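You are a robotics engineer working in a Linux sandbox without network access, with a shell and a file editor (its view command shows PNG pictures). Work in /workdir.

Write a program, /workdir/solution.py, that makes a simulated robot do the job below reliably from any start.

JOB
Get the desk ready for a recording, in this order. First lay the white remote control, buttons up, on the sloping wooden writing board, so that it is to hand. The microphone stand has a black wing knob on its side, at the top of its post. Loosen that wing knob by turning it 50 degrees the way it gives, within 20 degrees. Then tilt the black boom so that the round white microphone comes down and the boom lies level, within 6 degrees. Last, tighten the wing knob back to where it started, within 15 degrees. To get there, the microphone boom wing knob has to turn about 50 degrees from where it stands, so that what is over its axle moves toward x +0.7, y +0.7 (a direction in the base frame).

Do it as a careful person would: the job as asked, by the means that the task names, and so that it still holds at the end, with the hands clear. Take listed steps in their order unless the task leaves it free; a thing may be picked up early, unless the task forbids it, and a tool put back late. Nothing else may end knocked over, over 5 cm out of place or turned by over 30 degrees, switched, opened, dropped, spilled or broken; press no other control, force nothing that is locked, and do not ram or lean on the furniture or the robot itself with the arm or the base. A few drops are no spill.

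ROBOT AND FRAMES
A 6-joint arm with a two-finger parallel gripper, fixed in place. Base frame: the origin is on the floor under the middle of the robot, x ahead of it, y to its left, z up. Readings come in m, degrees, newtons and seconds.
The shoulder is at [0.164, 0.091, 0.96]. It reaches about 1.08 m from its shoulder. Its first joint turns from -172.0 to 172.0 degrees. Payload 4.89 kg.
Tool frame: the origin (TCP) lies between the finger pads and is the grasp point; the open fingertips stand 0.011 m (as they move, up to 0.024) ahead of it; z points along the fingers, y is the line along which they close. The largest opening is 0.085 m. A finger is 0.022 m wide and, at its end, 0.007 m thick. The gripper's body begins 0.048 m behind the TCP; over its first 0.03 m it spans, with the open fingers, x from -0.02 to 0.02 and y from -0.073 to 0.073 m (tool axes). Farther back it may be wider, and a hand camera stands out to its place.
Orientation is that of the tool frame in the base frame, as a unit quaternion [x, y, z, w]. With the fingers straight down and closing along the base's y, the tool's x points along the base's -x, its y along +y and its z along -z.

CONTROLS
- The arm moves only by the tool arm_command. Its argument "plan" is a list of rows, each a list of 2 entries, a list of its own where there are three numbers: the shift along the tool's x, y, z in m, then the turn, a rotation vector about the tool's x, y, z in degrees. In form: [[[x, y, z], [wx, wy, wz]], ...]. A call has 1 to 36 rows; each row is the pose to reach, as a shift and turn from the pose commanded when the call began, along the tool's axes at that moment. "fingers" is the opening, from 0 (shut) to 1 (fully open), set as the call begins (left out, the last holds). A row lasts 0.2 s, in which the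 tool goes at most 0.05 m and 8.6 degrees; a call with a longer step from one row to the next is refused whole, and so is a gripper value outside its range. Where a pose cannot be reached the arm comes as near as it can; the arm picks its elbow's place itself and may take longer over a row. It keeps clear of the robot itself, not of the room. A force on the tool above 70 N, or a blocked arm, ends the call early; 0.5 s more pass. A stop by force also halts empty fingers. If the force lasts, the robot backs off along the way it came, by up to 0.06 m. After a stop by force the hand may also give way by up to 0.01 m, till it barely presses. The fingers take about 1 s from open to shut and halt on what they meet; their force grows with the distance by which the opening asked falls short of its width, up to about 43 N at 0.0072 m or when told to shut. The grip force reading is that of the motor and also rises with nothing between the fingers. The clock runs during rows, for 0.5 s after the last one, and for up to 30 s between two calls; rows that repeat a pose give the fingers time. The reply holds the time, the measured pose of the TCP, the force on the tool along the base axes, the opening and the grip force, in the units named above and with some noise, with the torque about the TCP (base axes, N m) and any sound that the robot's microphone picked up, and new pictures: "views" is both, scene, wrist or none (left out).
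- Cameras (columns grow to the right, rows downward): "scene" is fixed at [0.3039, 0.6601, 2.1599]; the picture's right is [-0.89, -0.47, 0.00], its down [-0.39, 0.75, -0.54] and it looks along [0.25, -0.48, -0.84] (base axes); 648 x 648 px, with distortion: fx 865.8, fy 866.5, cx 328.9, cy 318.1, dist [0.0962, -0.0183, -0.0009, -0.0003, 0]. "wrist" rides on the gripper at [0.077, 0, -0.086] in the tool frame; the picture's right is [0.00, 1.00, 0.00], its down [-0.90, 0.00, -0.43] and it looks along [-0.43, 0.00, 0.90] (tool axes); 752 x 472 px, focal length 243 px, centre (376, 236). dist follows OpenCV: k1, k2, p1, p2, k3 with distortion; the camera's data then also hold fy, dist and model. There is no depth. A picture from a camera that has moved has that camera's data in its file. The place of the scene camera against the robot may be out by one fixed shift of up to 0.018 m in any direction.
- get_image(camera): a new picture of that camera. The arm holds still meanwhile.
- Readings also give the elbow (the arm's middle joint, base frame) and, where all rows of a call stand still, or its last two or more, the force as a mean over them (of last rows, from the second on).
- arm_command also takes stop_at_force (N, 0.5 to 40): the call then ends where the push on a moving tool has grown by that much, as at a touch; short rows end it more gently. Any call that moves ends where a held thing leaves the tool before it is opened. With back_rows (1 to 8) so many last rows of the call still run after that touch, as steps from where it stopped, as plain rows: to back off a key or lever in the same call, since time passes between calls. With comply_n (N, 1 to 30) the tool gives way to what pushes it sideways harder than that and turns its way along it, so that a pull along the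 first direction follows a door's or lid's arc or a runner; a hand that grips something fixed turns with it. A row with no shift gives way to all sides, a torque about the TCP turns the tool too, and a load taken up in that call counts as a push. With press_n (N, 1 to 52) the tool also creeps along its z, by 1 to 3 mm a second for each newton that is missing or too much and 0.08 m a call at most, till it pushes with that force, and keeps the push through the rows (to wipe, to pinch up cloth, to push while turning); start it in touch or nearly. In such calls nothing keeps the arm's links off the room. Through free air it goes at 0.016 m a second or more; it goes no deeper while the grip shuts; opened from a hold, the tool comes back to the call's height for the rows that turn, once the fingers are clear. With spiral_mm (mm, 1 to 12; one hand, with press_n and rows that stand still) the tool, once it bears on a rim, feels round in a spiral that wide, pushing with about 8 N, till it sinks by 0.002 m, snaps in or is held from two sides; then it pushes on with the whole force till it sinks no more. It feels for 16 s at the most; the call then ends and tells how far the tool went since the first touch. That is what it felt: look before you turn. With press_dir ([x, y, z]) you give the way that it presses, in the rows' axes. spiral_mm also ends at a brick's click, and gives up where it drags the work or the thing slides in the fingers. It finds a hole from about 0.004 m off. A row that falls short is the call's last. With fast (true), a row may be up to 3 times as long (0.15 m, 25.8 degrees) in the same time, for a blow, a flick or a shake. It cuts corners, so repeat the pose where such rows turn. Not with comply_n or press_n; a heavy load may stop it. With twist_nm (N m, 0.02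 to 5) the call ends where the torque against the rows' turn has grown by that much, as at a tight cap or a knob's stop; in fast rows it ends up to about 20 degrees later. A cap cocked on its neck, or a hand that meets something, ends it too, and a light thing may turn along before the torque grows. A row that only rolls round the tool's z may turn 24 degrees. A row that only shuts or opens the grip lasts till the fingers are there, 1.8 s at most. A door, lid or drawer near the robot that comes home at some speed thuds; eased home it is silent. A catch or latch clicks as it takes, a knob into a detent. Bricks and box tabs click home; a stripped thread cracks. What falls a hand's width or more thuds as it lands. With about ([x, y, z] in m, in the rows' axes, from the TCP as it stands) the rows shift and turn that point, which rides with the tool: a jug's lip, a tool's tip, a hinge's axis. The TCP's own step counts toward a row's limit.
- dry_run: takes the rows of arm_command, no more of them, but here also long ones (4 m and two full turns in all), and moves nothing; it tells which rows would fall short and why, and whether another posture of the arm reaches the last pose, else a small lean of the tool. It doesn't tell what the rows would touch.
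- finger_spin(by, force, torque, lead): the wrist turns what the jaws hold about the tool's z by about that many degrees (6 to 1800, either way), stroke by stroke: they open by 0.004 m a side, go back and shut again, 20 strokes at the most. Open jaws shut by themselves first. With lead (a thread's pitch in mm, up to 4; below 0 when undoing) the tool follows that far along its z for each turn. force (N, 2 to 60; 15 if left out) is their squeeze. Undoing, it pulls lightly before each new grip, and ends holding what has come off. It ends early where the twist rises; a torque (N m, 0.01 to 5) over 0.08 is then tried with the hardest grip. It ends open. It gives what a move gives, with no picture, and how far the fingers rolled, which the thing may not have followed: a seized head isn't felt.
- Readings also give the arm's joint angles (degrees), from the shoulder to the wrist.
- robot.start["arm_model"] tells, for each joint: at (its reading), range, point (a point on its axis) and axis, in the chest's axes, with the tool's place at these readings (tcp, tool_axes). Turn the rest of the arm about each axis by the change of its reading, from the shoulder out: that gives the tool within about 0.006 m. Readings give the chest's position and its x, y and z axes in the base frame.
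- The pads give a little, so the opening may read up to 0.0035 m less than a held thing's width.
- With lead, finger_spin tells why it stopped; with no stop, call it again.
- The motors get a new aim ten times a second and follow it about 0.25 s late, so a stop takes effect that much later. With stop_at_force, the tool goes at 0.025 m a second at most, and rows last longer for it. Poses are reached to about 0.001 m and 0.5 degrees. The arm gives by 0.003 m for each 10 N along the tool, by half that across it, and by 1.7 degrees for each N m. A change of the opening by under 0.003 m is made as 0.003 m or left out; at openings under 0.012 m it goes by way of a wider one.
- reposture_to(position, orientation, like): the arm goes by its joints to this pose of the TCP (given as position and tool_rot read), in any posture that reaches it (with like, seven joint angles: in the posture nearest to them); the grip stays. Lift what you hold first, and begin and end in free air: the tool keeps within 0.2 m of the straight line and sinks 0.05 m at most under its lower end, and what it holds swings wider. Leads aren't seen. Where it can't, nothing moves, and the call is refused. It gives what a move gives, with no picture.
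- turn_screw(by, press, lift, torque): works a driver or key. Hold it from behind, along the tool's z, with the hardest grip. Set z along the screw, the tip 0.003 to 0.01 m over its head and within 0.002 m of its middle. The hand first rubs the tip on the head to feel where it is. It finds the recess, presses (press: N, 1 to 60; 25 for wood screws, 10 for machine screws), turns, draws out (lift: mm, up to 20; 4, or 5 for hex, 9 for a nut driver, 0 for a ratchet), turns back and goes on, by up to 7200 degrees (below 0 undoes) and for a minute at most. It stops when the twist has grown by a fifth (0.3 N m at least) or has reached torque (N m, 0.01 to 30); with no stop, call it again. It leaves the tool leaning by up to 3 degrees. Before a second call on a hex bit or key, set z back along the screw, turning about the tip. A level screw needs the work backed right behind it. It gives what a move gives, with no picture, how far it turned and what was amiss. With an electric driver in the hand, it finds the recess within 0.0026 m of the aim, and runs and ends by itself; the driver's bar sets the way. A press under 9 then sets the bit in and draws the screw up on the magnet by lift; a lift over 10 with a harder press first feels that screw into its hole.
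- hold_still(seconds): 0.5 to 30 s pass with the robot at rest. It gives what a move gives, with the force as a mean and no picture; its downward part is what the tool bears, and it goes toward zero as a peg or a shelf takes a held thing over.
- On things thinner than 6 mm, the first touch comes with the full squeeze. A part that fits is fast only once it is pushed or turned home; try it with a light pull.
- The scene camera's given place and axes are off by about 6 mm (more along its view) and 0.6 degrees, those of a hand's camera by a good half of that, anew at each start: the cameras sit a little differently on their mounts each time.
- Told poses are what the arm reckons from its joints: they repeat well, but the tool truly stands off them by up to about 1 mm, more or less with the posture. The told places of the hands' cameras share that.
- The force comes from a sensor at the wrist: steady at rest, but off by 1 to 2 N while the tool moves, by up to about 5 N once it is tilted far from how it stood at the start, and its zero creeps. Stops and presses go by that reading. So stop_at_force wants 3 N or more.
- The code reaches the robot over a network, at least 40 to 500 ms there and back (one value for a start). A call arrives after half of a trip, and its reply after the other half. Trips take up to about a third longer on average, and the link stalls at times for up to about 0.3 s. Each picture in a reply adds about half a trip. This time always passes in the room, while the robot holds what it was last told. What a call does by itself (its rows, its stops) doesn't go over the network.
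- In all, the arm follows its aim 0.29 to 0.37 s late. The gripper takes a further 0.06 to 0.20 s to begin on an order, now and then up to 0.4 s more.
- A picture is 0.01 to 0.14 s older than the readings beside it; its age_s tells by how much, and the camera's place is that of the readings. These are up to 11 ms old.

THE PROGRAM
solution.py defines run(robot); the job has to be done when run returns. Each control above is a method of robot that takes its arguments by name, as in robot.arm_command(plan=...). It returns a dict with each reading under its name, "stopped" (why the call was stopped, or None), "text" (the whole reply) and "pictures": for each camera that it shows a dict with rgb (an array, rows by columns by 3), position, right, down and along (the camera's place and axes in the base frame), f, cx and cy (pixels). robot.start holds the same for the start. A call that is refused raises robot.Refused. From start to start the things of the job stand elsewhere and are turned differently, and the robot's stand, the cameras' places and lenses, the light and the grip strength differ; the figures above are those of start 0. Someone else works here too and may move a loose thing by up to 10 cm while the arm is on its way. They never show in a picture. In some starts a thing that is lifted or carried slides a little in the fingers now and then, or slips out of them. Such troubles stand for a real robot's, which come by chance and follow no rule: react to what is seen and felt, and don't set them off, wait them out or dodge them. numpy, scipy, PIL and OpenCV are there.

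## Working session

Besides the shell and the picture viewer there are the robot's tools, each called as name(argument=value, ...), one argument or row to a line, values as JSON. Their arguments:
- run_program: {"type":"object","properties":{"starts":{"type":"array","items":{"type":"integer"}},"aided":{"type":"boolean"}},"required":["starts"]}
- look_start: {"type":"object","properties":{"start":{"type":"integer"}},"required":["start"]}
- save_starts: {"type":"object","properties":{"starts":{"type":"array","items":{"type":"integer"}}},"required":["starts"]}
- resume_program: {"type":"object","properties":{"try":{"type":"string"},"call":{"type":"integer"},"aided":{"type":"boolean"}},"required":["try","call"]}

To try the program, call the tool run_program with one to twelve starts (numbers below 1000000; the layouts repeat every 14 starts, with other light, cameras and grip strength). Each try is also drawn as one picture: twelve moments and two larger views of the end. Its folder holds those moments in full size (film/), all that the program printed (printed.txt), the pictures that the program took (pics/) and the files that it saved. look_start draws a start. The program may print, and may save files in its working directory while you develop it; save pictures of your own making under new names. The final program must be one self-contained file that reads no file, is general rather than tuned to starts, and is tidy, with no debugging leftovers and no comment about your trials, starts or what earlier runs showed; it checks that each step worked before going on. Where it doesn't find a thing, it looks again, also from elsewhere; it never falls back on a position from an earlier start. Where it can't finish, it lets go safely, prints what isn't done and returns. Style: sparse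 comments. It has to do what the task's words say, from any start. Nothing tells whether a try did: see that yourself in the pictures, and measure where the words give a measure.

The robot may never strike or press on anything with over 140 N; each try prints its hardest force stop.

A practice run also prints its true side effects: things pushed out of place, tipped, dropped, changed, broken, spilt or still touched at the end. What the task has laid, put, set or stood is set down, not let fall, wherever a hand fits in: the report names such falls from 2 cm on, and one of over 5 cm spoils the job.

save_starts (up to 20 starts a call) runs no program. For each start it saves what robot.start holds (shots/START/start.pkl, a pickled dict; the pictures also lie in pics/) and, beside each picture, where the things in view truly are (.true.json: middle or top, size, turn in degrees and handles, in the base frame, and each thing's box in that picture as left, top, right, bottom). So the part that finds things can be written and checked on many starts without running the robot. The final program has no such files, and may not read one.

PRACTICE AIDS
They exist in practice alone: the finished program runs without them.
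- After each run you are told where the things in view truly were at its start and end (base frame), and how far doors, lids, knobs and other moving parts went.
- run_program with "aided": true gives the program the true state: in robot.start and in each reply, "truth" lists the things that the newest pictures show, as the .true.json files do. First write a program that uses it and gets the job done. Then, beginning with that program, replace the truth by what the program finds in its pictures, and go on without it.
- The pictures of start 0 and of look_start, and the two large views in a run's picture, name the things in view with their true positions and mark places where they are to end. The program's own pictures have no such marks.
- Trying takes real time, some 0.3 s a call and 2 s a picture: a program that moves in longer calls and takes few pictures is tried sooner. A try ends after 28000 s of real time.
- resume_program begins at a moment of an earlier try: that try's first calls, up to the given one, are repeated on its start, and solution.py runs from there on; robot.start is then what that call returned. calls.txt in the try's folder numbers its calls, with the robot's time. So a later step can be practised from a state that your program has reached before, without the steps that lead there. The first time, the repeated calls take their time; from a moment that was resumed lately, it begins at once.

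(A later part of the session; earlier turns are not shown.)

run_program(
  starts=[545312,917517,745598,887965,964756,646243,829714,555791,945286,603953,583934,702557],
)

```text
start 545312: the program ran to its end; ended at 210 s after 69 calls; force stops 0; side effects: none; picture: runs/027_start545312/film.png
truly, at the start (base frame, m): white remote control middle [0.765, -0.016, 0.715], turned 72.0 degrees; wooden writing slope middle [1.009, -0.352, 0.742], turned -53.0 degrees; microphone boom wing knob middle [0.6, 0.285, 0.979], turned to 0.0 degrees (shut 0.0, open 90.0); microphone boom middle [0.639, 0.271, 1.013], turned to 25.0 degrees (shut 0.0, open 35.0); microphone boom swivel middle [0.62, 0.265, 0.977], turned to -0.0 degrees (shut 0.0, open 60.0); microphone lead loop middle [0.715, 0.406, 1.074]
truly, at the end (base frame, m): white remote control middle [0.964, -0.373, 0.749], turned 37.0 degrees; wooden writing slope middle [1.009, -0.352, 0.742], turned -53.0 degrees; microphone boom wing knob middle [0.6, 0.285, 0.979], turned to 1.6 degrees (shut 0.0, open 90.0); microphone boom middle [0.648, 0.28, 1.003], turned to 0.3 degrees (shut 0.0, open 35.0); microphone boom swivel middle [0.62, 0.265, 0.977], turned to -0.2 degrees (shut 0.0, open 60.0)
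truly, parts that move: microphone boom wing knob turns from 0 (shut) to 90 (open) degrees: 0 at the start, 0 to 49.8 on the way, 1.6 at the end; microphone boom turns from 0 (shut) to 35 (open) degrees: 25 at the start, 0.3 to 25 on the way, 0.3 at the end; microphone boom swivel turns from 0 (shut) to 60 (open) degrees: -0 at the start, -0.3 to -0 on the way, -0.2 at the end; pop filter turns from 0 (shut) to 45 (open) degrees: 0 at the start, 0 to 0 on the way, 0 at the end; microphone turns from 0 (shut) to 30 (open) degrees: -0 at the start, -0.4 to -0 on the way, -0.4 at the end; white remote's mode button slides from 0 (shut) to 1 (open) mm: -0 at the start, -0 to -0 on the way, -0 at the end; white remote's warmer button slides from 0 (shut) to 1 (open) mm: -0 at the start, -0 to -0 on the way, -0 at the end; white remote's cooler button slides from 0 (shut) to 1 (open) mm: -0 at the start, -0 to -0 on the way, -0 at the end
The remote lies on the board, the boom is level and the knob is tight.

start 917517: the program ran to its end; ended at 189 s after 68 calls; force stops 0; side effects: none; picture: runs/027_start917517/film.png
truly, at the start (base frame, m): white remote control middle [0.73, -0.051, 0.715], turned 72.0 degrees; wooden writing slope middle [0.996, -0.43, 0.741], turned -42.0 degrees; microphone boom wing knob middle [0.565, 0.249, 0.979], turned to 0.0 degrees (shut 0.0, open 90.0); microphone boom middle [0.603, 0.236, 1.013], turned to 25.0 degrees (shut 0.0, open 35.0); microphone lead loop middle [0.679, 0.371, 1.074]; microphone back plug middle [0.699, 0.396, 1.103], turned -45.0 degrees; microphone boom swivel middle [0.585, 0.229, 0.977], turned to -0.0 degrees (shut 0.0, open 60.0); microphone middle [0.738, 0.358, 1.117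], turned to -0.0 degrees (shut 0.0, open 30.0); pop filter middle [0.776, 0.31, 1.127], turned to 0.0 degrees (shut 0.0, open 45.0)
truly, at the end (base frame, m): white remote control middle [0.94, -0.461, 0.745], turned 49.0 degrees; wooden writing slope middle [0.996, -0.43, 0.741], turned -42.0 degrees; microphone boom wing knob middle [0.565, 0.25, 0.979], turned to 0.7 degrees (shut 0.0, open 90.0); microphone boom middle [0.612, 0.245, 1.003], turned to -0.0 degrees (shut 0.0, open 35.0); microphone boom swivel middle [0.585, 0.229, 0.977], turned to -0.2 degrees (shut 0.0, open 60.0)
truly, parts that move: microphone boom wing knob turns from 0 (shut) to 90 (open) degrees: 0 at the start, 0 to 50.2 on the way, 0.7 at the end; microphone boom turns from 0 (shut) to 35 (open) degrees: 25 at the start, 0 to 25 on the way, -0 at the end; microphone boom swivel turns from 0 (shut) to 60 (open) degrees: -0 at the start, -0.3 to 0.1 on the way, -0.2 at the end; microphone turns from 0 (shut) to 30 (open) degrees: -0 at the start, -0.3 to -0 on the way, -0.3 at the end; pop filter turns from 0 (shut) to 45 (open) degrees: 0 at the start, 0 to 0 on the way, -0 at the end; white remote's mode button slides from 0 (shut) to 1 (open) mm: -0 at the start, -0 to -0 on the way, -0 at the end; white remote's cooler button slides from 0 (shut) to 1 (open) mm: -0 at the start, -0 to -0 on the way, -0 at the end; white remote's warmer button slides from 0 (shut) to 1 (open) mm: -0 at the start, -0 to -0 on the way, -0 at the end
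The remote lies on the board, the boom is level and the knob is tight.

start 745598: the program ran to its end; ended at 165 s after 65 calls; force stops 0; side effects: none; picture: runs/027_start745598/film.png
truly, at the start (base frame, m): white remote control middle [0.801, -0.051, 0.715], turned 72.0 degrees; wooden writing slope middle [1.016, -0.336, 0.742], turned -55.0 degrees; microphone boom wing knob middle [0.635, 0.25, 0.979], turned to 0.0 degrees (shut 0.0, open 90.0); microphone boom middle [0.674, 0.236, 1.013], turned to 25.0 degrees (shut 0.0, open 35.0); microphone boom swivel middle [0.656, 0.229, 0.977], turned to -0.0 degrees (shut 0.0, open 60.0); microphone lead loop middle [0.75, 0.371, 1.074]; pop filter middle [0.847, 0.31, 1.127], turned to 0.0 degrees (shut 0.0, open 45.0); microphone middle [0.809, 0.358, 1.117], turned to -0.0 degrees (shut 0.0, open 30.0)
truly, at the end (base frame, m): white remote control middle [0.973, -0.365, 0.748], turned 35.0 degrees; wooden writing slope middle [1.016, -0.336, 0.742], turned -55.0 degrees; microphone boom wing knob middle [0.635, 0.25, 0.979], turned to 0.8 degrees (shut 0.0, open 90.0); microphone boom middle [0.683, 0.245, 1.003], turned to 0.8 degrees (shut 0.0, open 35.0); microphone boom swivel middle [0.656, 0.229, 0.977], turned to 0.0 degrees (shut 0.0, open 60.0)
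truly, parts that move: microphone boom wing knob turns from 0 (shut) to 90 (open) degrees: 0 at the start, 0 to 49.9 on the way, 0.8 at the end; microphone boom turns from 0 (shut) to 35 (open) degrees: 25 at the start, 0.8 to 25 on the way, 0.8 at the end; microphone boom swivel turns from 0 (shut) to 60 (open) degrees: -0 at the start, -0 to 0.1 on the way, 0 at the end; pop filter turns from 0 (shut) to 45 (open) degrees: 0 at the start, 0 to 0 on the way, 0 at the end; microphone turns from 0 (shut) to 30 (open) degrees: -0 at the start, -0.3 to -0 on the way, -0.3 at the end; white remote's mode button slides from 0 (shut) to 1 (open) mm: -0 at the start, -0 to -0 on the way, -0 at the end; white remote's warmer button slides from 0 (shut) to 1 (open) mm: -0 at the start, -0 to -0 on the way, -0 at the end; white remote's cooler button slides from 0 (shut) to 1 (open) mm: -0 at the start, -0 to -0 on the way, -0 at the end
The remote lies on the board, the boom is level and the knob is tight.

start 887965: the program ran to its end; ended at 177 s after 66 calls; force stops 0; side effects: none; picture: runs/027_start887965/film.png
truly, at the start (base frame, m): white remote control middle [0.801, 0.02, 0.715], turned 72.0 degrees; wooden writing slope middle [0.982, -0.277, 0.741], turned -41.0 degrees; microphone boom wing knob middle [0.635, 0.32, 0.979], turned to 0.0 degrees (shut 0.0, open 90.0); microphone boom middle [0.674, 0.307, 1.013], turned to 25.0 degrees (shut 0.0, open 35.0)
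truly, at the end (base frame, m): white remote control middle [0.946, -0.317, 0.746], turned 49.0 degrees; wooden writing slope middle [0.982, -0.277, 0.741], turned -41.0 degrees; microphone boom wing knob middle [0.635, 0.321, 0.979], turned to 0.9 degrees (shut 0.0, open 90.0); microphone boom middle [0.683, 0.315, 1.003], turned to 1.4 degrees (shut 0.0, open 35.0); microphone boom swivel middle [0.656, 0.3, 0.977], turned to -0.3 degrees (shut 0.0, open 60.0)
truly, parts that move: microphone boom wing knob turns from 0 (shut) to 90 (open) degrees: 0 at the start, 0 to 49.4 on the way, 0.9 at the end; microphone boom turns from 0 (shut) to 35 (open) degrees: 25 at the start, 1.4 to 25 on the way, 1.4 at the end; microphone boom swivel turns from 0 (shut) to 60 (open) degrees: -0 at the start, -0.3 to 0.1 on the way, -0.3 at the end; white remote's mode button slides from 0 (shut) to 1 (open) mm: -0 at the start, -0 to -0 on the way, -0 at the end; white remote's cooler button slides from 0 (shut) to 1 (open) mm: -0 at the start, -0 to -0 on the way, -0 at the end; white remote's warmer button slides from 0 (shut) to 1 (open) mm: -0 at the start, -0 to -0 on the way, -0 at the end; white remote's on button slides from 0 (shut) to 1 (open) mm: -0 at the start, -0 to -0 on the way, -0 at the end; blue key fob's button slides from 0 (shut) to 4 (open) mm: -0 at the start, -0 to -0 on the way, -0 at the end
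The remote lies on the board, the boom is level and the knob is tight.

start 964756: the program ran to its end; ended at 195 s after 70 calls; force stops 0; side effects: none; picture: runs/027_start964756/film.png
truly, at the start (base frame, m): white remote control middle [0.73, -0.051, 0.715], turned 72.0 degrees; wooden writing slope middle [0.963, -0.377, 0.741], turned -50.0 degrees; microphone boom wing knob middle [0.565, 0.25, 0.979], turned to 0.0 degrees (shut 0.0, open 90.0); microphone boom middle [0.603, 0.236, 1.013], turned to 25.0 degrees (shut 0.0, open 35.0); microphone boom swivel middle [0.585, 0.229, 0.977], turned to -0.0 degrees (shut 0.0, open 60.0); pop filter middle [0.776, 0.31, 1.127], turned to 0.0 degrees (shut 0.0, open 45.0); microphone lead loop middle [0.679, 0.371, 1.074]; left speaker grille middle [0.803, 0.111, 0.849], turned -44.0 degrees; microphone middle [0.738, 0.358, 1.117], turned to -0.0 degrees (shut 0.0, open 30.0)
truly, at the end (base frame, m): white remote control middle [0.925, -0.411, 0.746], turned 40.0 degrees; wooden writing slope middle [0.963, -0.377, 0.741], turned -50.0 degrees; microphone boom wing knob middle [0.564, 0.25, 0.979], turned to 1.0 degrees (shut 0.0, open 90.0); microphone boom middle [0.612, 0.245, 1.003], turned to 0.0 degrees (shut 0.0, open 35.0); microphone boom swivel middle [0.585, 0.229, 0.977], turned to -0.1 degrees (shut 0.0, open 60.0)
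truly, parts that move: microphone boom wing knob turns from 0 (shut) to 90 (open) degrees: 0 at the start, 0 to 49.8 on the way, 1 at the end; microphone boom turns from 0 (shut) to 35 (open) degrees: 25 at the start, 0 to 25 on the way, 0 at the end; microphone boom swivel turns from 0 (shut) to 60 (open) degrees: -0 at the start, -0.1 to -0 on the way, -0.1 at the end; pop filter turns from 0 (shut) to 45 (open) degrees: 0 at the start, 0 to 0 on the way, -0 at the end; microphone turns from 0 (shut) to 30 (open) degrees: -0 at the start, -0.3 to -0 on the way, -0.3 at the end; white remote's mode button slides from 0 (shut) to 1 (open) mm: -0 at the start, -0 to -0 on the way, -0 at the end; white remote's cooler button slides from 0 (shut) to 1 (open) mm: -0 at the start, -0 to -0 on the way, -0 at the end; white remote's warmer button slides from 0 (shut) to 1 (open) mm: -0 at the start, -0 to -0 on the way, -0 at the end
The remote lies on the board, the boom is level and the knob is tight.

start 646243: the program ran to its end; ended at 170 s after 67 calls; force stops 0; side effects: none; picture: runs/027_start646243/film.png
truly, at the start (base frame, m): white remote control middle [0.765, -0.016, 0.715], turned 72.0 degrees; wooden writing slope middle [1.039, -0.402, 0.742], turned -65.0 degrees; microphone boom wing knob middle [0.6, 0.285, 0.979], turned to 0.0 degrees (shut 0.0, open 90.0); microphone boom middle [0.639, 0.271, 1.013], turned to 25.0 degrees (shut 0.0, open 35.0); microphone boom swivel middle [0.62, 0.265, 0.977], turned to -0.0 degrees (shut 0.0, open 60.0); pop filter middle [0.812, 0.346, 1.127], turned to 0.0 degrees (shut 0.0, open 45.0); microphone lead loop middle [0.715, 0.406, 1.074]; microphone middle [0.774, 0.394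, 1.117], turned to -0.0 degrees (shut 0.0, open 30.0)
truly, at the end (base frame, m): white remote control middle [0.96, -0.393, 0.744], turned 25.0 degrees; wooden writing slope middle [1.039, -0.402, 0.742], turned -65.0 degrees; microphone boom wing knob middle [0.6, 0.285, 0.979], turned to 0.1 degrees (shut 0.0, open 90.0); microphone boom middle [0.647, 0.28, 1.003], turned to 1.5 degrees (shut 0.0, open 35.0); microphone boom swivel middle [0.62, 0.265, 0.977], turned to -0.3 degrees (shut 0.0, open 60.0)
truly, parts that move: microphone boom wing knob turns from 0 (shut) to 90 (open) degrees: 0 at the start, 0 to 50.1 on the way, 0.1 at the end; microphone boom turns from 0 (shut) to 35 (open) degrees: 25 at the start, 1.5 to 25 on the way, 1.5 at the end; microphone boom swivel turns from 0 (shut) to 60 (open) degrees: -0 at the start, -0.3 to 0.1 on the way, -0.3 at the end; pop filter turns from 0 (shut) to 45 (open) degrees: 0 at the start, 0 to 0 on the way, -0 at the end; microphone turns from 0 (shut) to 30 (open) degrees: -0 at the start, -0.3 to -0 on the way, -0.3 at the end; white remote's mode button slides from 0 (shut) to 1 (open) mm: -0 at the start, -0 to -0 on the way, -0 at the end; white remote's cooler button slides from 0 (shut) to 1 (open) mm: -0 at the start, -0 to -0 on the way, -0 at the end; white remote's warmer button slides from 0 (shut) to 1 (open) mm: -0 at the start, -0 to -0 on the way, -0 at the end
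The remote lies on the board, the boom is level and the knob is tight.

start 829714: the program ran to its end; ended at 175 s after 66 calls; force stops 0; side effects: none; picture: runs/027_start829714/film.png
truly, at the start (base frame, m): white remote control middle [0.765, 0.055, 0.715], turned 72.0 degrees; wooden writing slope middle [1.0, -0.22, 0.742], turned -50.0 degrees; microphone boom wing knob middle [0.6, 0.356, 0.979], turned to 0.0 degrees (shut 0.0, open 90.0); microphone boom middle [0.639, 0.342, 1.013], turned to 25.0 degrees (shut 0.0, open 35.0); microphone boom swivel middle [0.62, 0.335, 0.977], turned to -0.0 degrees (shut 0.0, open 60.0); microphone lead loop middle [0.715, 0.477, 1.074]; microphone back plug middle [0.734, 0.502, 1.103], turned -45.0 degrees; microphone middle [0.774, 0.464, 1.117], turned to -0.0 degrees (shut 0.0, open 30.0); pop filter middle [0.812, 0.416, 1.127], turned to 0.0 degrees (shut 0.0, open 45.0)
truly, at the end (base frame, m): white remote control middle [0.961, -0.254, 0.748], turned 41.0 degrees; wooden writing slope middle [1.001, -0.22, 0.742], turned -50.0 degrees; microphone boom wing knob middle [0.6, 0.356, 0.979], turned to 1.0 degrees (shut 0.0, open 90.0); microphone boom middle [0.648, 0.351, 1.003], turned to 0.1 degrees (shut 0.0, open 35.0); microphone boom swivel middle [0.62, 0.335, 0.977], turned to -0.3 degrees (shut 0.0, open 60.0)
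truly, parts that move: microphone boom wing knob turns from 0 (shut) to 90 (open) degrees: 0 at the start, 0 to 49.9 on the way, 1 at the end; microphone boom turns from 0 (shut) to 35 (open) degrees: 25 at the start, 0.1 to 25 on the way, 0.1 at the end; microphone boom swivel turns from 0 (shut) to 60 (open) degrees: -0 at the start, -0.3 to -0 on the way, -0.3 at the end; microphone turns from 0 (shut) to 30 (open) degrees: -0 at the start, -0.3 to -0 on the way, -0.3 at the end; pop filter turns from 0 (shut) to 45 (open) degrees: 0 at the start, 0 to 0 on the way, -0 at the end; white remote's mode button slides from 0 (shut) to 1 (open) mm: -0 at the start, -0 to -0 on the way, -0 at the end; white remote's cooler button slides from 0 (shut) to 1 (open) mm: -0 at the start, -0 to -0 on the way, -0 at the end; white remote's warmer button slides from 0 (shut) to 1 (open) mm: -0 at the start, -0 to -0 on the way, -0 at the end
The remote lies on the board, the boom is level and the knob is tight.

start 555791: the program ran to its end; ended at 214 s after 71 calls; force stops 0; side effects: none; picture: runs/027_start555791/film.png
truly, at the start (base frame, m): white remote control middle [0.73, 0.02, 0.715], turned 72.0 degrees; wooden writing slope middle [0.956, -0.322, 0.741], turned -35.0 degrees; microphone boom wing knob middle [0.564, 0.32, 0.979], turned to 0.0 degrees (shut 0.0, open 90.0); microphone boom middle [0.603, 0.307, 1.013], turned to 25.0 degrees (shut 0.0, open 35.0); microphone boom swivel middle [0.585, 0.3, 0.977], turned to -0.0 degrees (shut 0.0, open 60.0); microphone lead loop middle [0.679, 0.442, 1.074]; microphone back plug middle [0.699, 0.467, 1.103], turned -45.0 degrees
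truly, at the end (base frame, m): white remote control middle [0.92, -0.359, 0.746], turned 56.0 degrees; wooden writing slope middle [0.956, -0.322, 0.741], turned -35.0 degrees; microphone boom wing knob middle [0.565, 0.321, 0.979], turned to 1.6 degrees (shut 0.0, open 90.0); microphone boom middle [0.612, 0.315, 1.003], turned to 0.2 degrees (shut 0.0, open 35.0); microphone boom swivel middle [0.585, 0.3, 0.977], turned to -0.4 degrees (shut 0.0, open 60.0)
truly, parts that move: microphone boom wing knob turns from 0 (shut) to 90 (open) degrees: 0 at the start, 0 to 49.9 on the way, 1.6 at the end; microphone boom turns from 0 (shut) to 35 (open) degrees: 25 at the start, 0.2 to 25 on the way, 0.2 at the end; microphone boom swivel turns from 0 (shut) to 60 (open) degrees: -0 at the start, -0.4 to -0 on the way, -0.4 at the end; pop filter turns from 0 (shut) to 45 (open) degrees: 0 at the start, 0 to 0 on the way, 0 at the end; microphone turns from 0 (shut) to 30 (open) degrees: -0 at the start, -0.3 to -0 on the way, -0.3 at the end; white remote's mode button slides from 0 (shut) to 1 (open) mm: -0 at the start, -0 to -0 on the way, -0 at the end; white remote's cooler button slides from 0 (shut) to 1 (open) mm: -0 at the start, -0 to -0 on the way, -0 at the end; white remote's warmer button slides from 0 (shut) to 1 (open) mm: -0 at the start, -0 to -0 on the way, -0 at the end
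The remote lies on the board, the boom is level and the knob is tight.

start 945286: the program ran to its end; ended at 188 s after 66 calls; force stops 0; side effects: none; picture: runs/027_start945286/film.png
truly, at the start (base frame, m): white remote control middle [0.765, 0.055, 0.715], turned 72.0 degrees; wooden writing slope middle [0.941, -0.23, 0.741], turned -51.0 degrees; microphone boom wing knob middle [0.6, 0.356, 0.979], turned to 0.0 degrees (shut 0.0, open 90.0); microphone boom middle [0.639, 0.342, 1.013], turned to 25.0 degrees (shut 0.0, open 35.0); microphone boom swivel middle [0.62, 0.335, 0.977], turned to -0.0 degrees (shut 0.0, open 60.0)
truly, at the end (base frame, m): white remote control middle [0.902, -0.265, 0.746], turned 38.0 degrees; wooden writing slope middle [0.941, -0.23, 0.741], turned -51.0 degrees; microphone boom wing knob middle [0.6, 0.356, 0.979], turned to 0.0 degrees (shut 0.0, open 90.0); microphone boom middle [0.647, 0.351, 1.003], turned to 0.7 degrees (shut 0.0, open 35.0); microphone boom swivel middle [0.62, 0.335, 0.977], turned to -0.3 degrees (shut 0.0, open 60.0)
truly, parts that move: microphone boom wing knob turns from 0 (shut) to 90 (open) degrees: 0 at the start, 0 to 49.8 on the way, 0 at the end; microphone boom turns from 0 (shut) to 35 (open) degrees: 25 at the start, 0.7 to 25 on the way, 0.7 at the end; microphone boom swivel turns from 0 (shut) to 60 (open) degrees: -0 at the start, -0.3 to -0 on the way, -0.3 at the end; white remote's mode button slides from 0 (shut) to 1 (open) mm: -0 at the start, -0 to -0 on the way, -0 at the end; white remote's cooler button slides from 0 (shut) to 1 (open) mm: -0 at the start, -0 to -0 on the way, -0 at the end; white remote's warmer button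 slides from 0 (shut) to 1 (open) mm: -0 at the start, -0 to -0 on the way, -0 at the end; white remote's on button slides from 0 (shut) to 1 (open) mm: -0 at the start, -0 to -0 on the way, -0 at the end; orange key fob's button slides from 0 (shut) to 4 (open) mm: -0 at the start, -0 to -0 on the way, -0 at the end
The remote lies on the board, the boom is level and the knob is tight.

start 603953: the program ran to its end; ended at 178 s after 67 calls; force stops 0; side effects: none; picture: runs/027_start603953/film.png
truly, at the start (base frame, m): white remote control middle [0.695, -0.016, 0.715], turned 72.0 degrees; wooden writing slope middle [0.909, -0.353, 0.741], turned -38.0 degrees; microphone boom wing knob middle [0.529, 0.285, 0.979], turned to 0.0 degrees (shut 0.0, open 90.0); microphone boom middle [0.568, 0.271, 1.013], turned to 25.0 degrees (shut 0.0, open 35.0); microphone boom swivel middle [0.549, 0.265, 0.977], turned to -0.0 degrees (shut 0.0, open 60.0); pop filter middle [0.741, 0.346, 1.127], turned to 0.0 degrees (shut 0.0, open 45.0); microphone middle [0.703, 0.394, 1.117], turned to -0.0 degrees (shut 0.0, open 30.0); microphone lead loop middle [0.644, 0.406, 1.074]; microphone back plug middle [0.664, 0.431, 1.103], turned -45.0 degrees; left speaker grille middle [0.768, 0.147, 0.849], turned -44.0 degrees
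truly, at the end (base frame, m): white remote control middle [0.878, -0.389, 0.747], turned 51.0 degrees; wooden writing slope middle [0.909, -0.353, 0.741], turned -38.0 degrees; microphone boom wing knob middle [0.529, 0.285, 0.979], turned to 0.1 degrees (shut 0.0, open 90.0); microphone boom middle [0.577, 0.28, 1.003], turned to 1.1 degrees (shut 0.0, open 35.0); microphone boom swivel middle [0.549, 0.265, 0.977], turned to -0.6 degrees (shut 0.0, open 60.0)
truly, parts that move: microphone boom wing knob turns from 0 (shut) to 90 (open) degrees: 0 at the start, 0 to 49.5 on the way, 0.1 at the end; microphone boom turns from 0 (shut) to 35 (open) degrees: 25 at the start, 1.1 to 25 on the way, 1.1 at the end; microphone boom swivel turns from 0 (shut) to 60 (open) degrees: -0 at the start, -0.6 to -0 on the way, -0.6 at the end; pop filter turns from 0 (shut) to 45 (open) degrees: 0 at the start, 0 to 0 on the way, 0 at the end; microphone turns from 0 (shut) to 30 (open) degrees: -0 at the start, -0.3 to -0 on the way, -0.3 at the end; white remote's mode button slides from 0 (shut) to 1 (open) mm: -0 at the start, -0 to -0 on the way, -0 at the end; white remote's cooler button slides from 0 (shut) to 1 (open) mm: -0 at the start, -0 to -0 on the way, -0 at the end; white remote's warmer button slides from 0 (shut) to 1 (open) mm: -0 at the start, -0 to -0 on the way, -0 at the end
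The remote lies on the board, the boom is level and the knob is tight.

start 583934: the program ran to its end; ended at 181 s after 67 calls; force stops 0; side effects: none; picture: runs/027_start583934/film.png
truly, at the start (base frame, m): white remote control middle [0.765, -0.016, 0.715], turned 72.0 degrees; wooden writing slope middle [1.011, -0.366, 0.741], turned -46.0 degrees; microphone boom wing knob middle [0.6, 0.285, 0.979], turned to 0.0 degrees (shut 0.0, open 90.0); microphone boom middle [0.639, 0.271, 1.013], turned to 25.0 degrees (shut 0.0, open 35.0); microphone boom swivel middle [0.62, 0.265, 0.977], turned to -0.0 degrees (shut 0.0, open 60.0)
truly, at the end (base frame, m): white remote control middle [0.972, -0.403, 0.746], turned 44.0 degrees; wooden writing slope middle [1.011, -0.366, 0.741], turned -46.0 degrees; microphone boom wing knob middle [0.6, 0.285, 0.979], turned to 1.5 degrees (shut 0.0, open 90.0); microphone boom middle [0.647, 0.28, 1.003], turned to 1.2 degrees (shut 0.0, open 35.0); microphone boom swivel middle [0.62, 0.265, 0.977], turned to -0.7 degrees (shut 0.0, open 60.0)
truly, parts that move: microphone boom wing knob turns from 0 (shut) to 90 (open) degrees: 0 at the start, 0 to 49.1 on the way, 1.5 at the end; microphone boom turns from 0 (shut) to 35 (open) degrees: 25 at the start, 1.2 to 25 on the way, 1.2 at the end; microphone boom swivel turns from 0 (shut) to 60 (open) degrees: -0 at the start, -0.7 to -0 on the way, -0.7 at the end; pop filter turns from 0 (shut) to 45 (open) degrees: 0 at the start, 0 to 0 on the way, 0 at the end; microphone turns from 0 (shut) to 30 (open) degrees: -0 at the start, -0.3 to -0 on the way, -0.3 at the end; white remote's mode button slides from 0 (shut) to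 1 (open) mm: -0 at the start, -0 to -0 on the way, -0 at the end; white remote's warmer button slides from 0 (shut) to 1 (open) mm: -0 at the start, -0 to -0 on the way, -0 at the end; white remote's cooler button slides from 0 (shut) to 1 (open) mm: -0 at the start, -0 to -0 on the way, -0 at the end
The remote lies on the board, the boom is level and the knob is tight.

start 702557: the program ran to its end; ended at 184 s after 65 calls; force stops 0; side effects: none; picture: runs/027_start702557/film.png
truly, at the start (base frame, m): white remote control middle [0.765, -0.016, 0.715], turned 72.0 degrees; wooden writing slope middle [0.966, -0.326, 0.741], turned -51.0 degrees; microphone boom wing knob middle [0.6, 0.285, 0.979], turned to 0.0 degrees (shut 0.0, open 90.0); microphone boom middle [0.639, 0.271, 1.013], turned to 25.0 degrees (shut 0.0, open 35.0); microphone boom swivel middle [0.62, 0.265, 0.977], turned to -0.0 degrees (shut 0.0, open 60.0)
truly, at the end (base frame, m): white remote control middle [0.925, -0.361, 0.746], turned 39.0 degrees; wooden writing slope middle [0.966, -0.326, 0.741], turned -51.0 degrees; microphone boom wing knob middle [0.6, 0.285, 0.979], turned to 0.2 degrees (shut 0.0, open 90.0); microphone boom middle [0.647, 0.28, 1.003], turned to 1.2 degrees (shut 0.0, open 35.0); microphone boom swivel middle [0.62, 0.265, 0.977], turned to -0.1 degrees (shut 0.0, open 60.0)
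truly, parts that move: microphone boom wing knob turns from 0 (shut) to 90 (open) degrees: 0 at the start, 0 to 48.6 on the way, 0.2 at the end; microphone boom turns from 0 (shut) to 35 (open) degrees: 25 at the start, 1.2 to 25 on the way, 1.2 at the end; microphone boom swivel turns from 0 (shut) to 60 (open) degrees: -0 at the start, -0.1 to -0 on the way, -0.1 at the end; pop filter turns from 0 (shut) to 45 (open) degrees: 0 at the start, 0 to 0 on the way, 0 at the end; microphone turns from 0 (shut) to 30 (open) degrees: -0 at the start, -0.3 to -0 on the way, -0.3 at the end; white remote's mode button slides from 0 (shut) to 1 (open) mm: -0 at the start, -0 to -0 on the way, -0 at the end; white remote's cooler button slides from 0 (shut) to 1 (open) mm: -0 at the start, -0 to -0 on the way, -0 at the end; white remote's warmer button slides from 0 (shut) to 1 (open) mm: -0 at the start, -0 to -0 on the way, -0 at the end
The remote lies on the board, the boom is level and the knob is tight.
```

```bash
cd /workdir && python3 - <<'E'
import cv2,glob,numpy as np
ims=[]
for d in sorted(glob.glob('runs/027_*')):
    im=cv2.imread(sorted(glob.glob(d+'/film/*.png'))[-1]);im=cv2.resize(im,(400,400),interpolation=cv2.INTER_AREA)
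    cv2.putText(im,d.split('start')[1],(5,18),0,.6,(0,255,255),2);ims.append(im)
cv2.imwrite('dev/o.png',np.vstack([np.hstack(ims[i:i+4]) for i in (0,4,8)]))
E
md5sum solution.py runs/027_start702557/solution.py
```

```text
3ee2b8c38dd97145cbba6fdec4c087ce  solution.py
3ee2b8c38dd97145cbba6fdec4c087ce  runs/027_start702557/solution.py
```

View /workdir/dev/o.png

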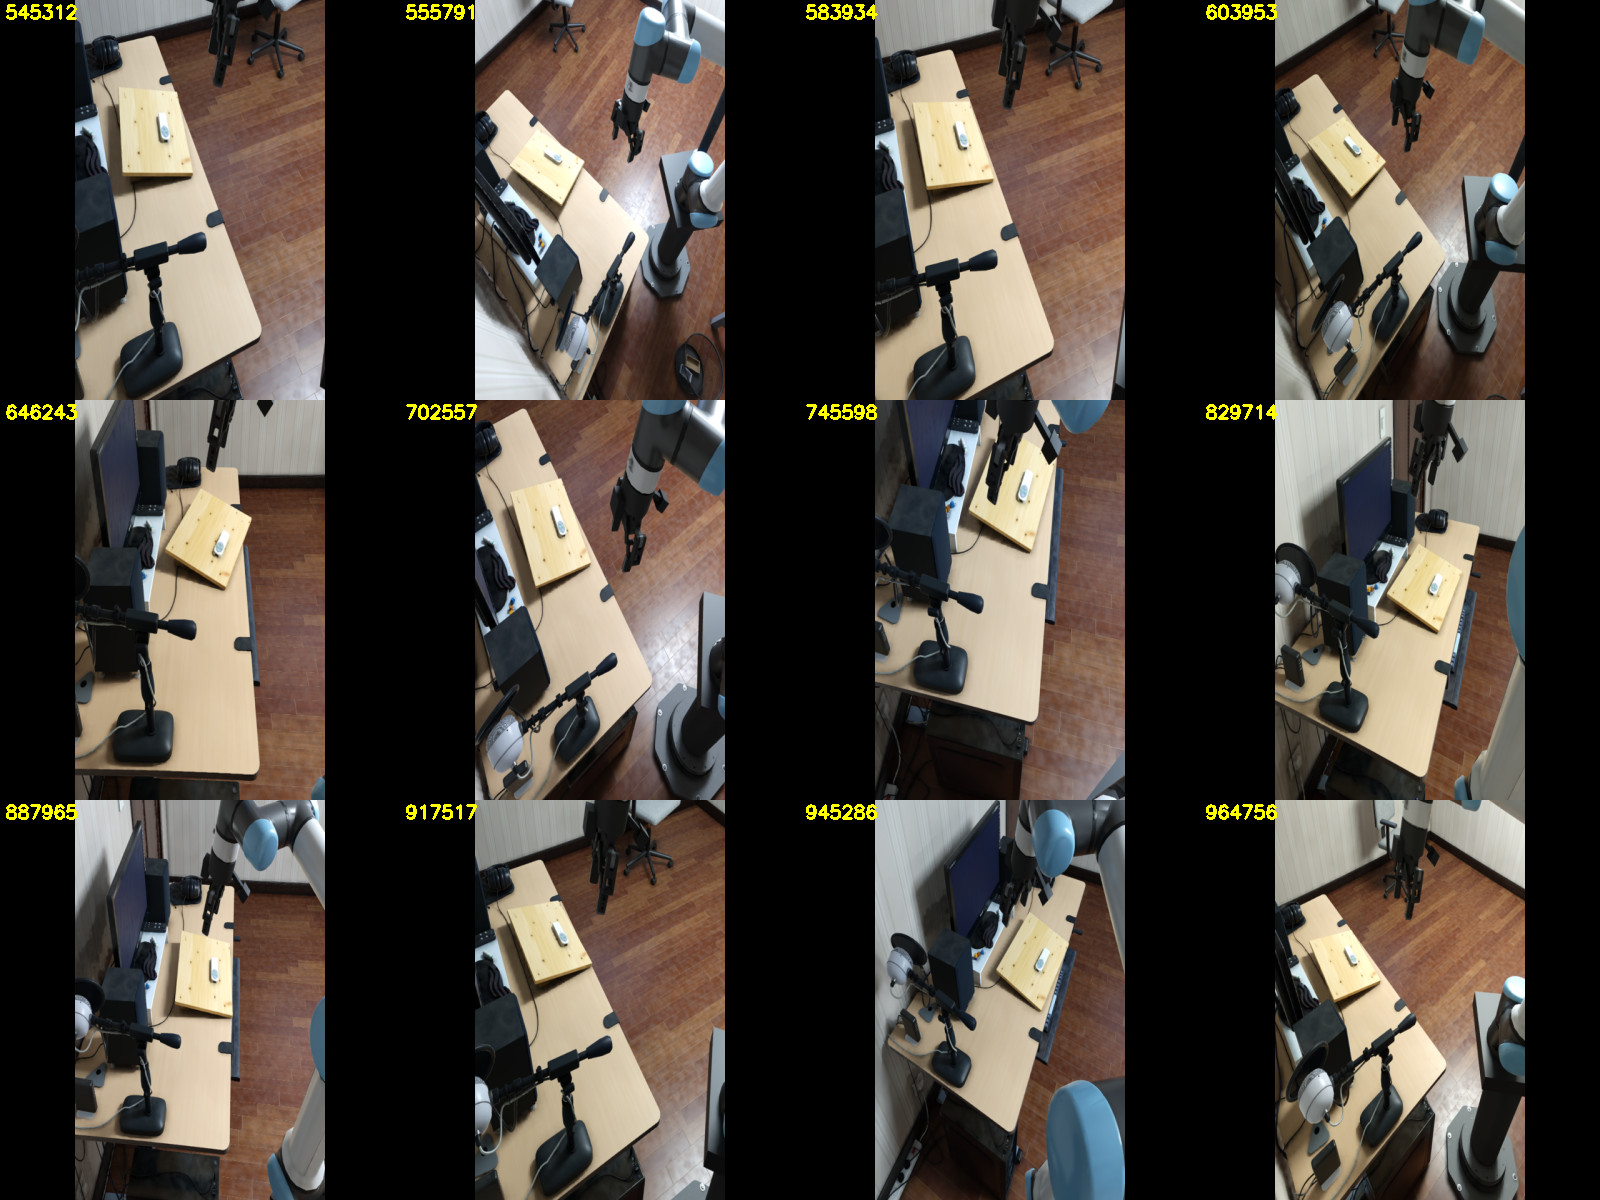

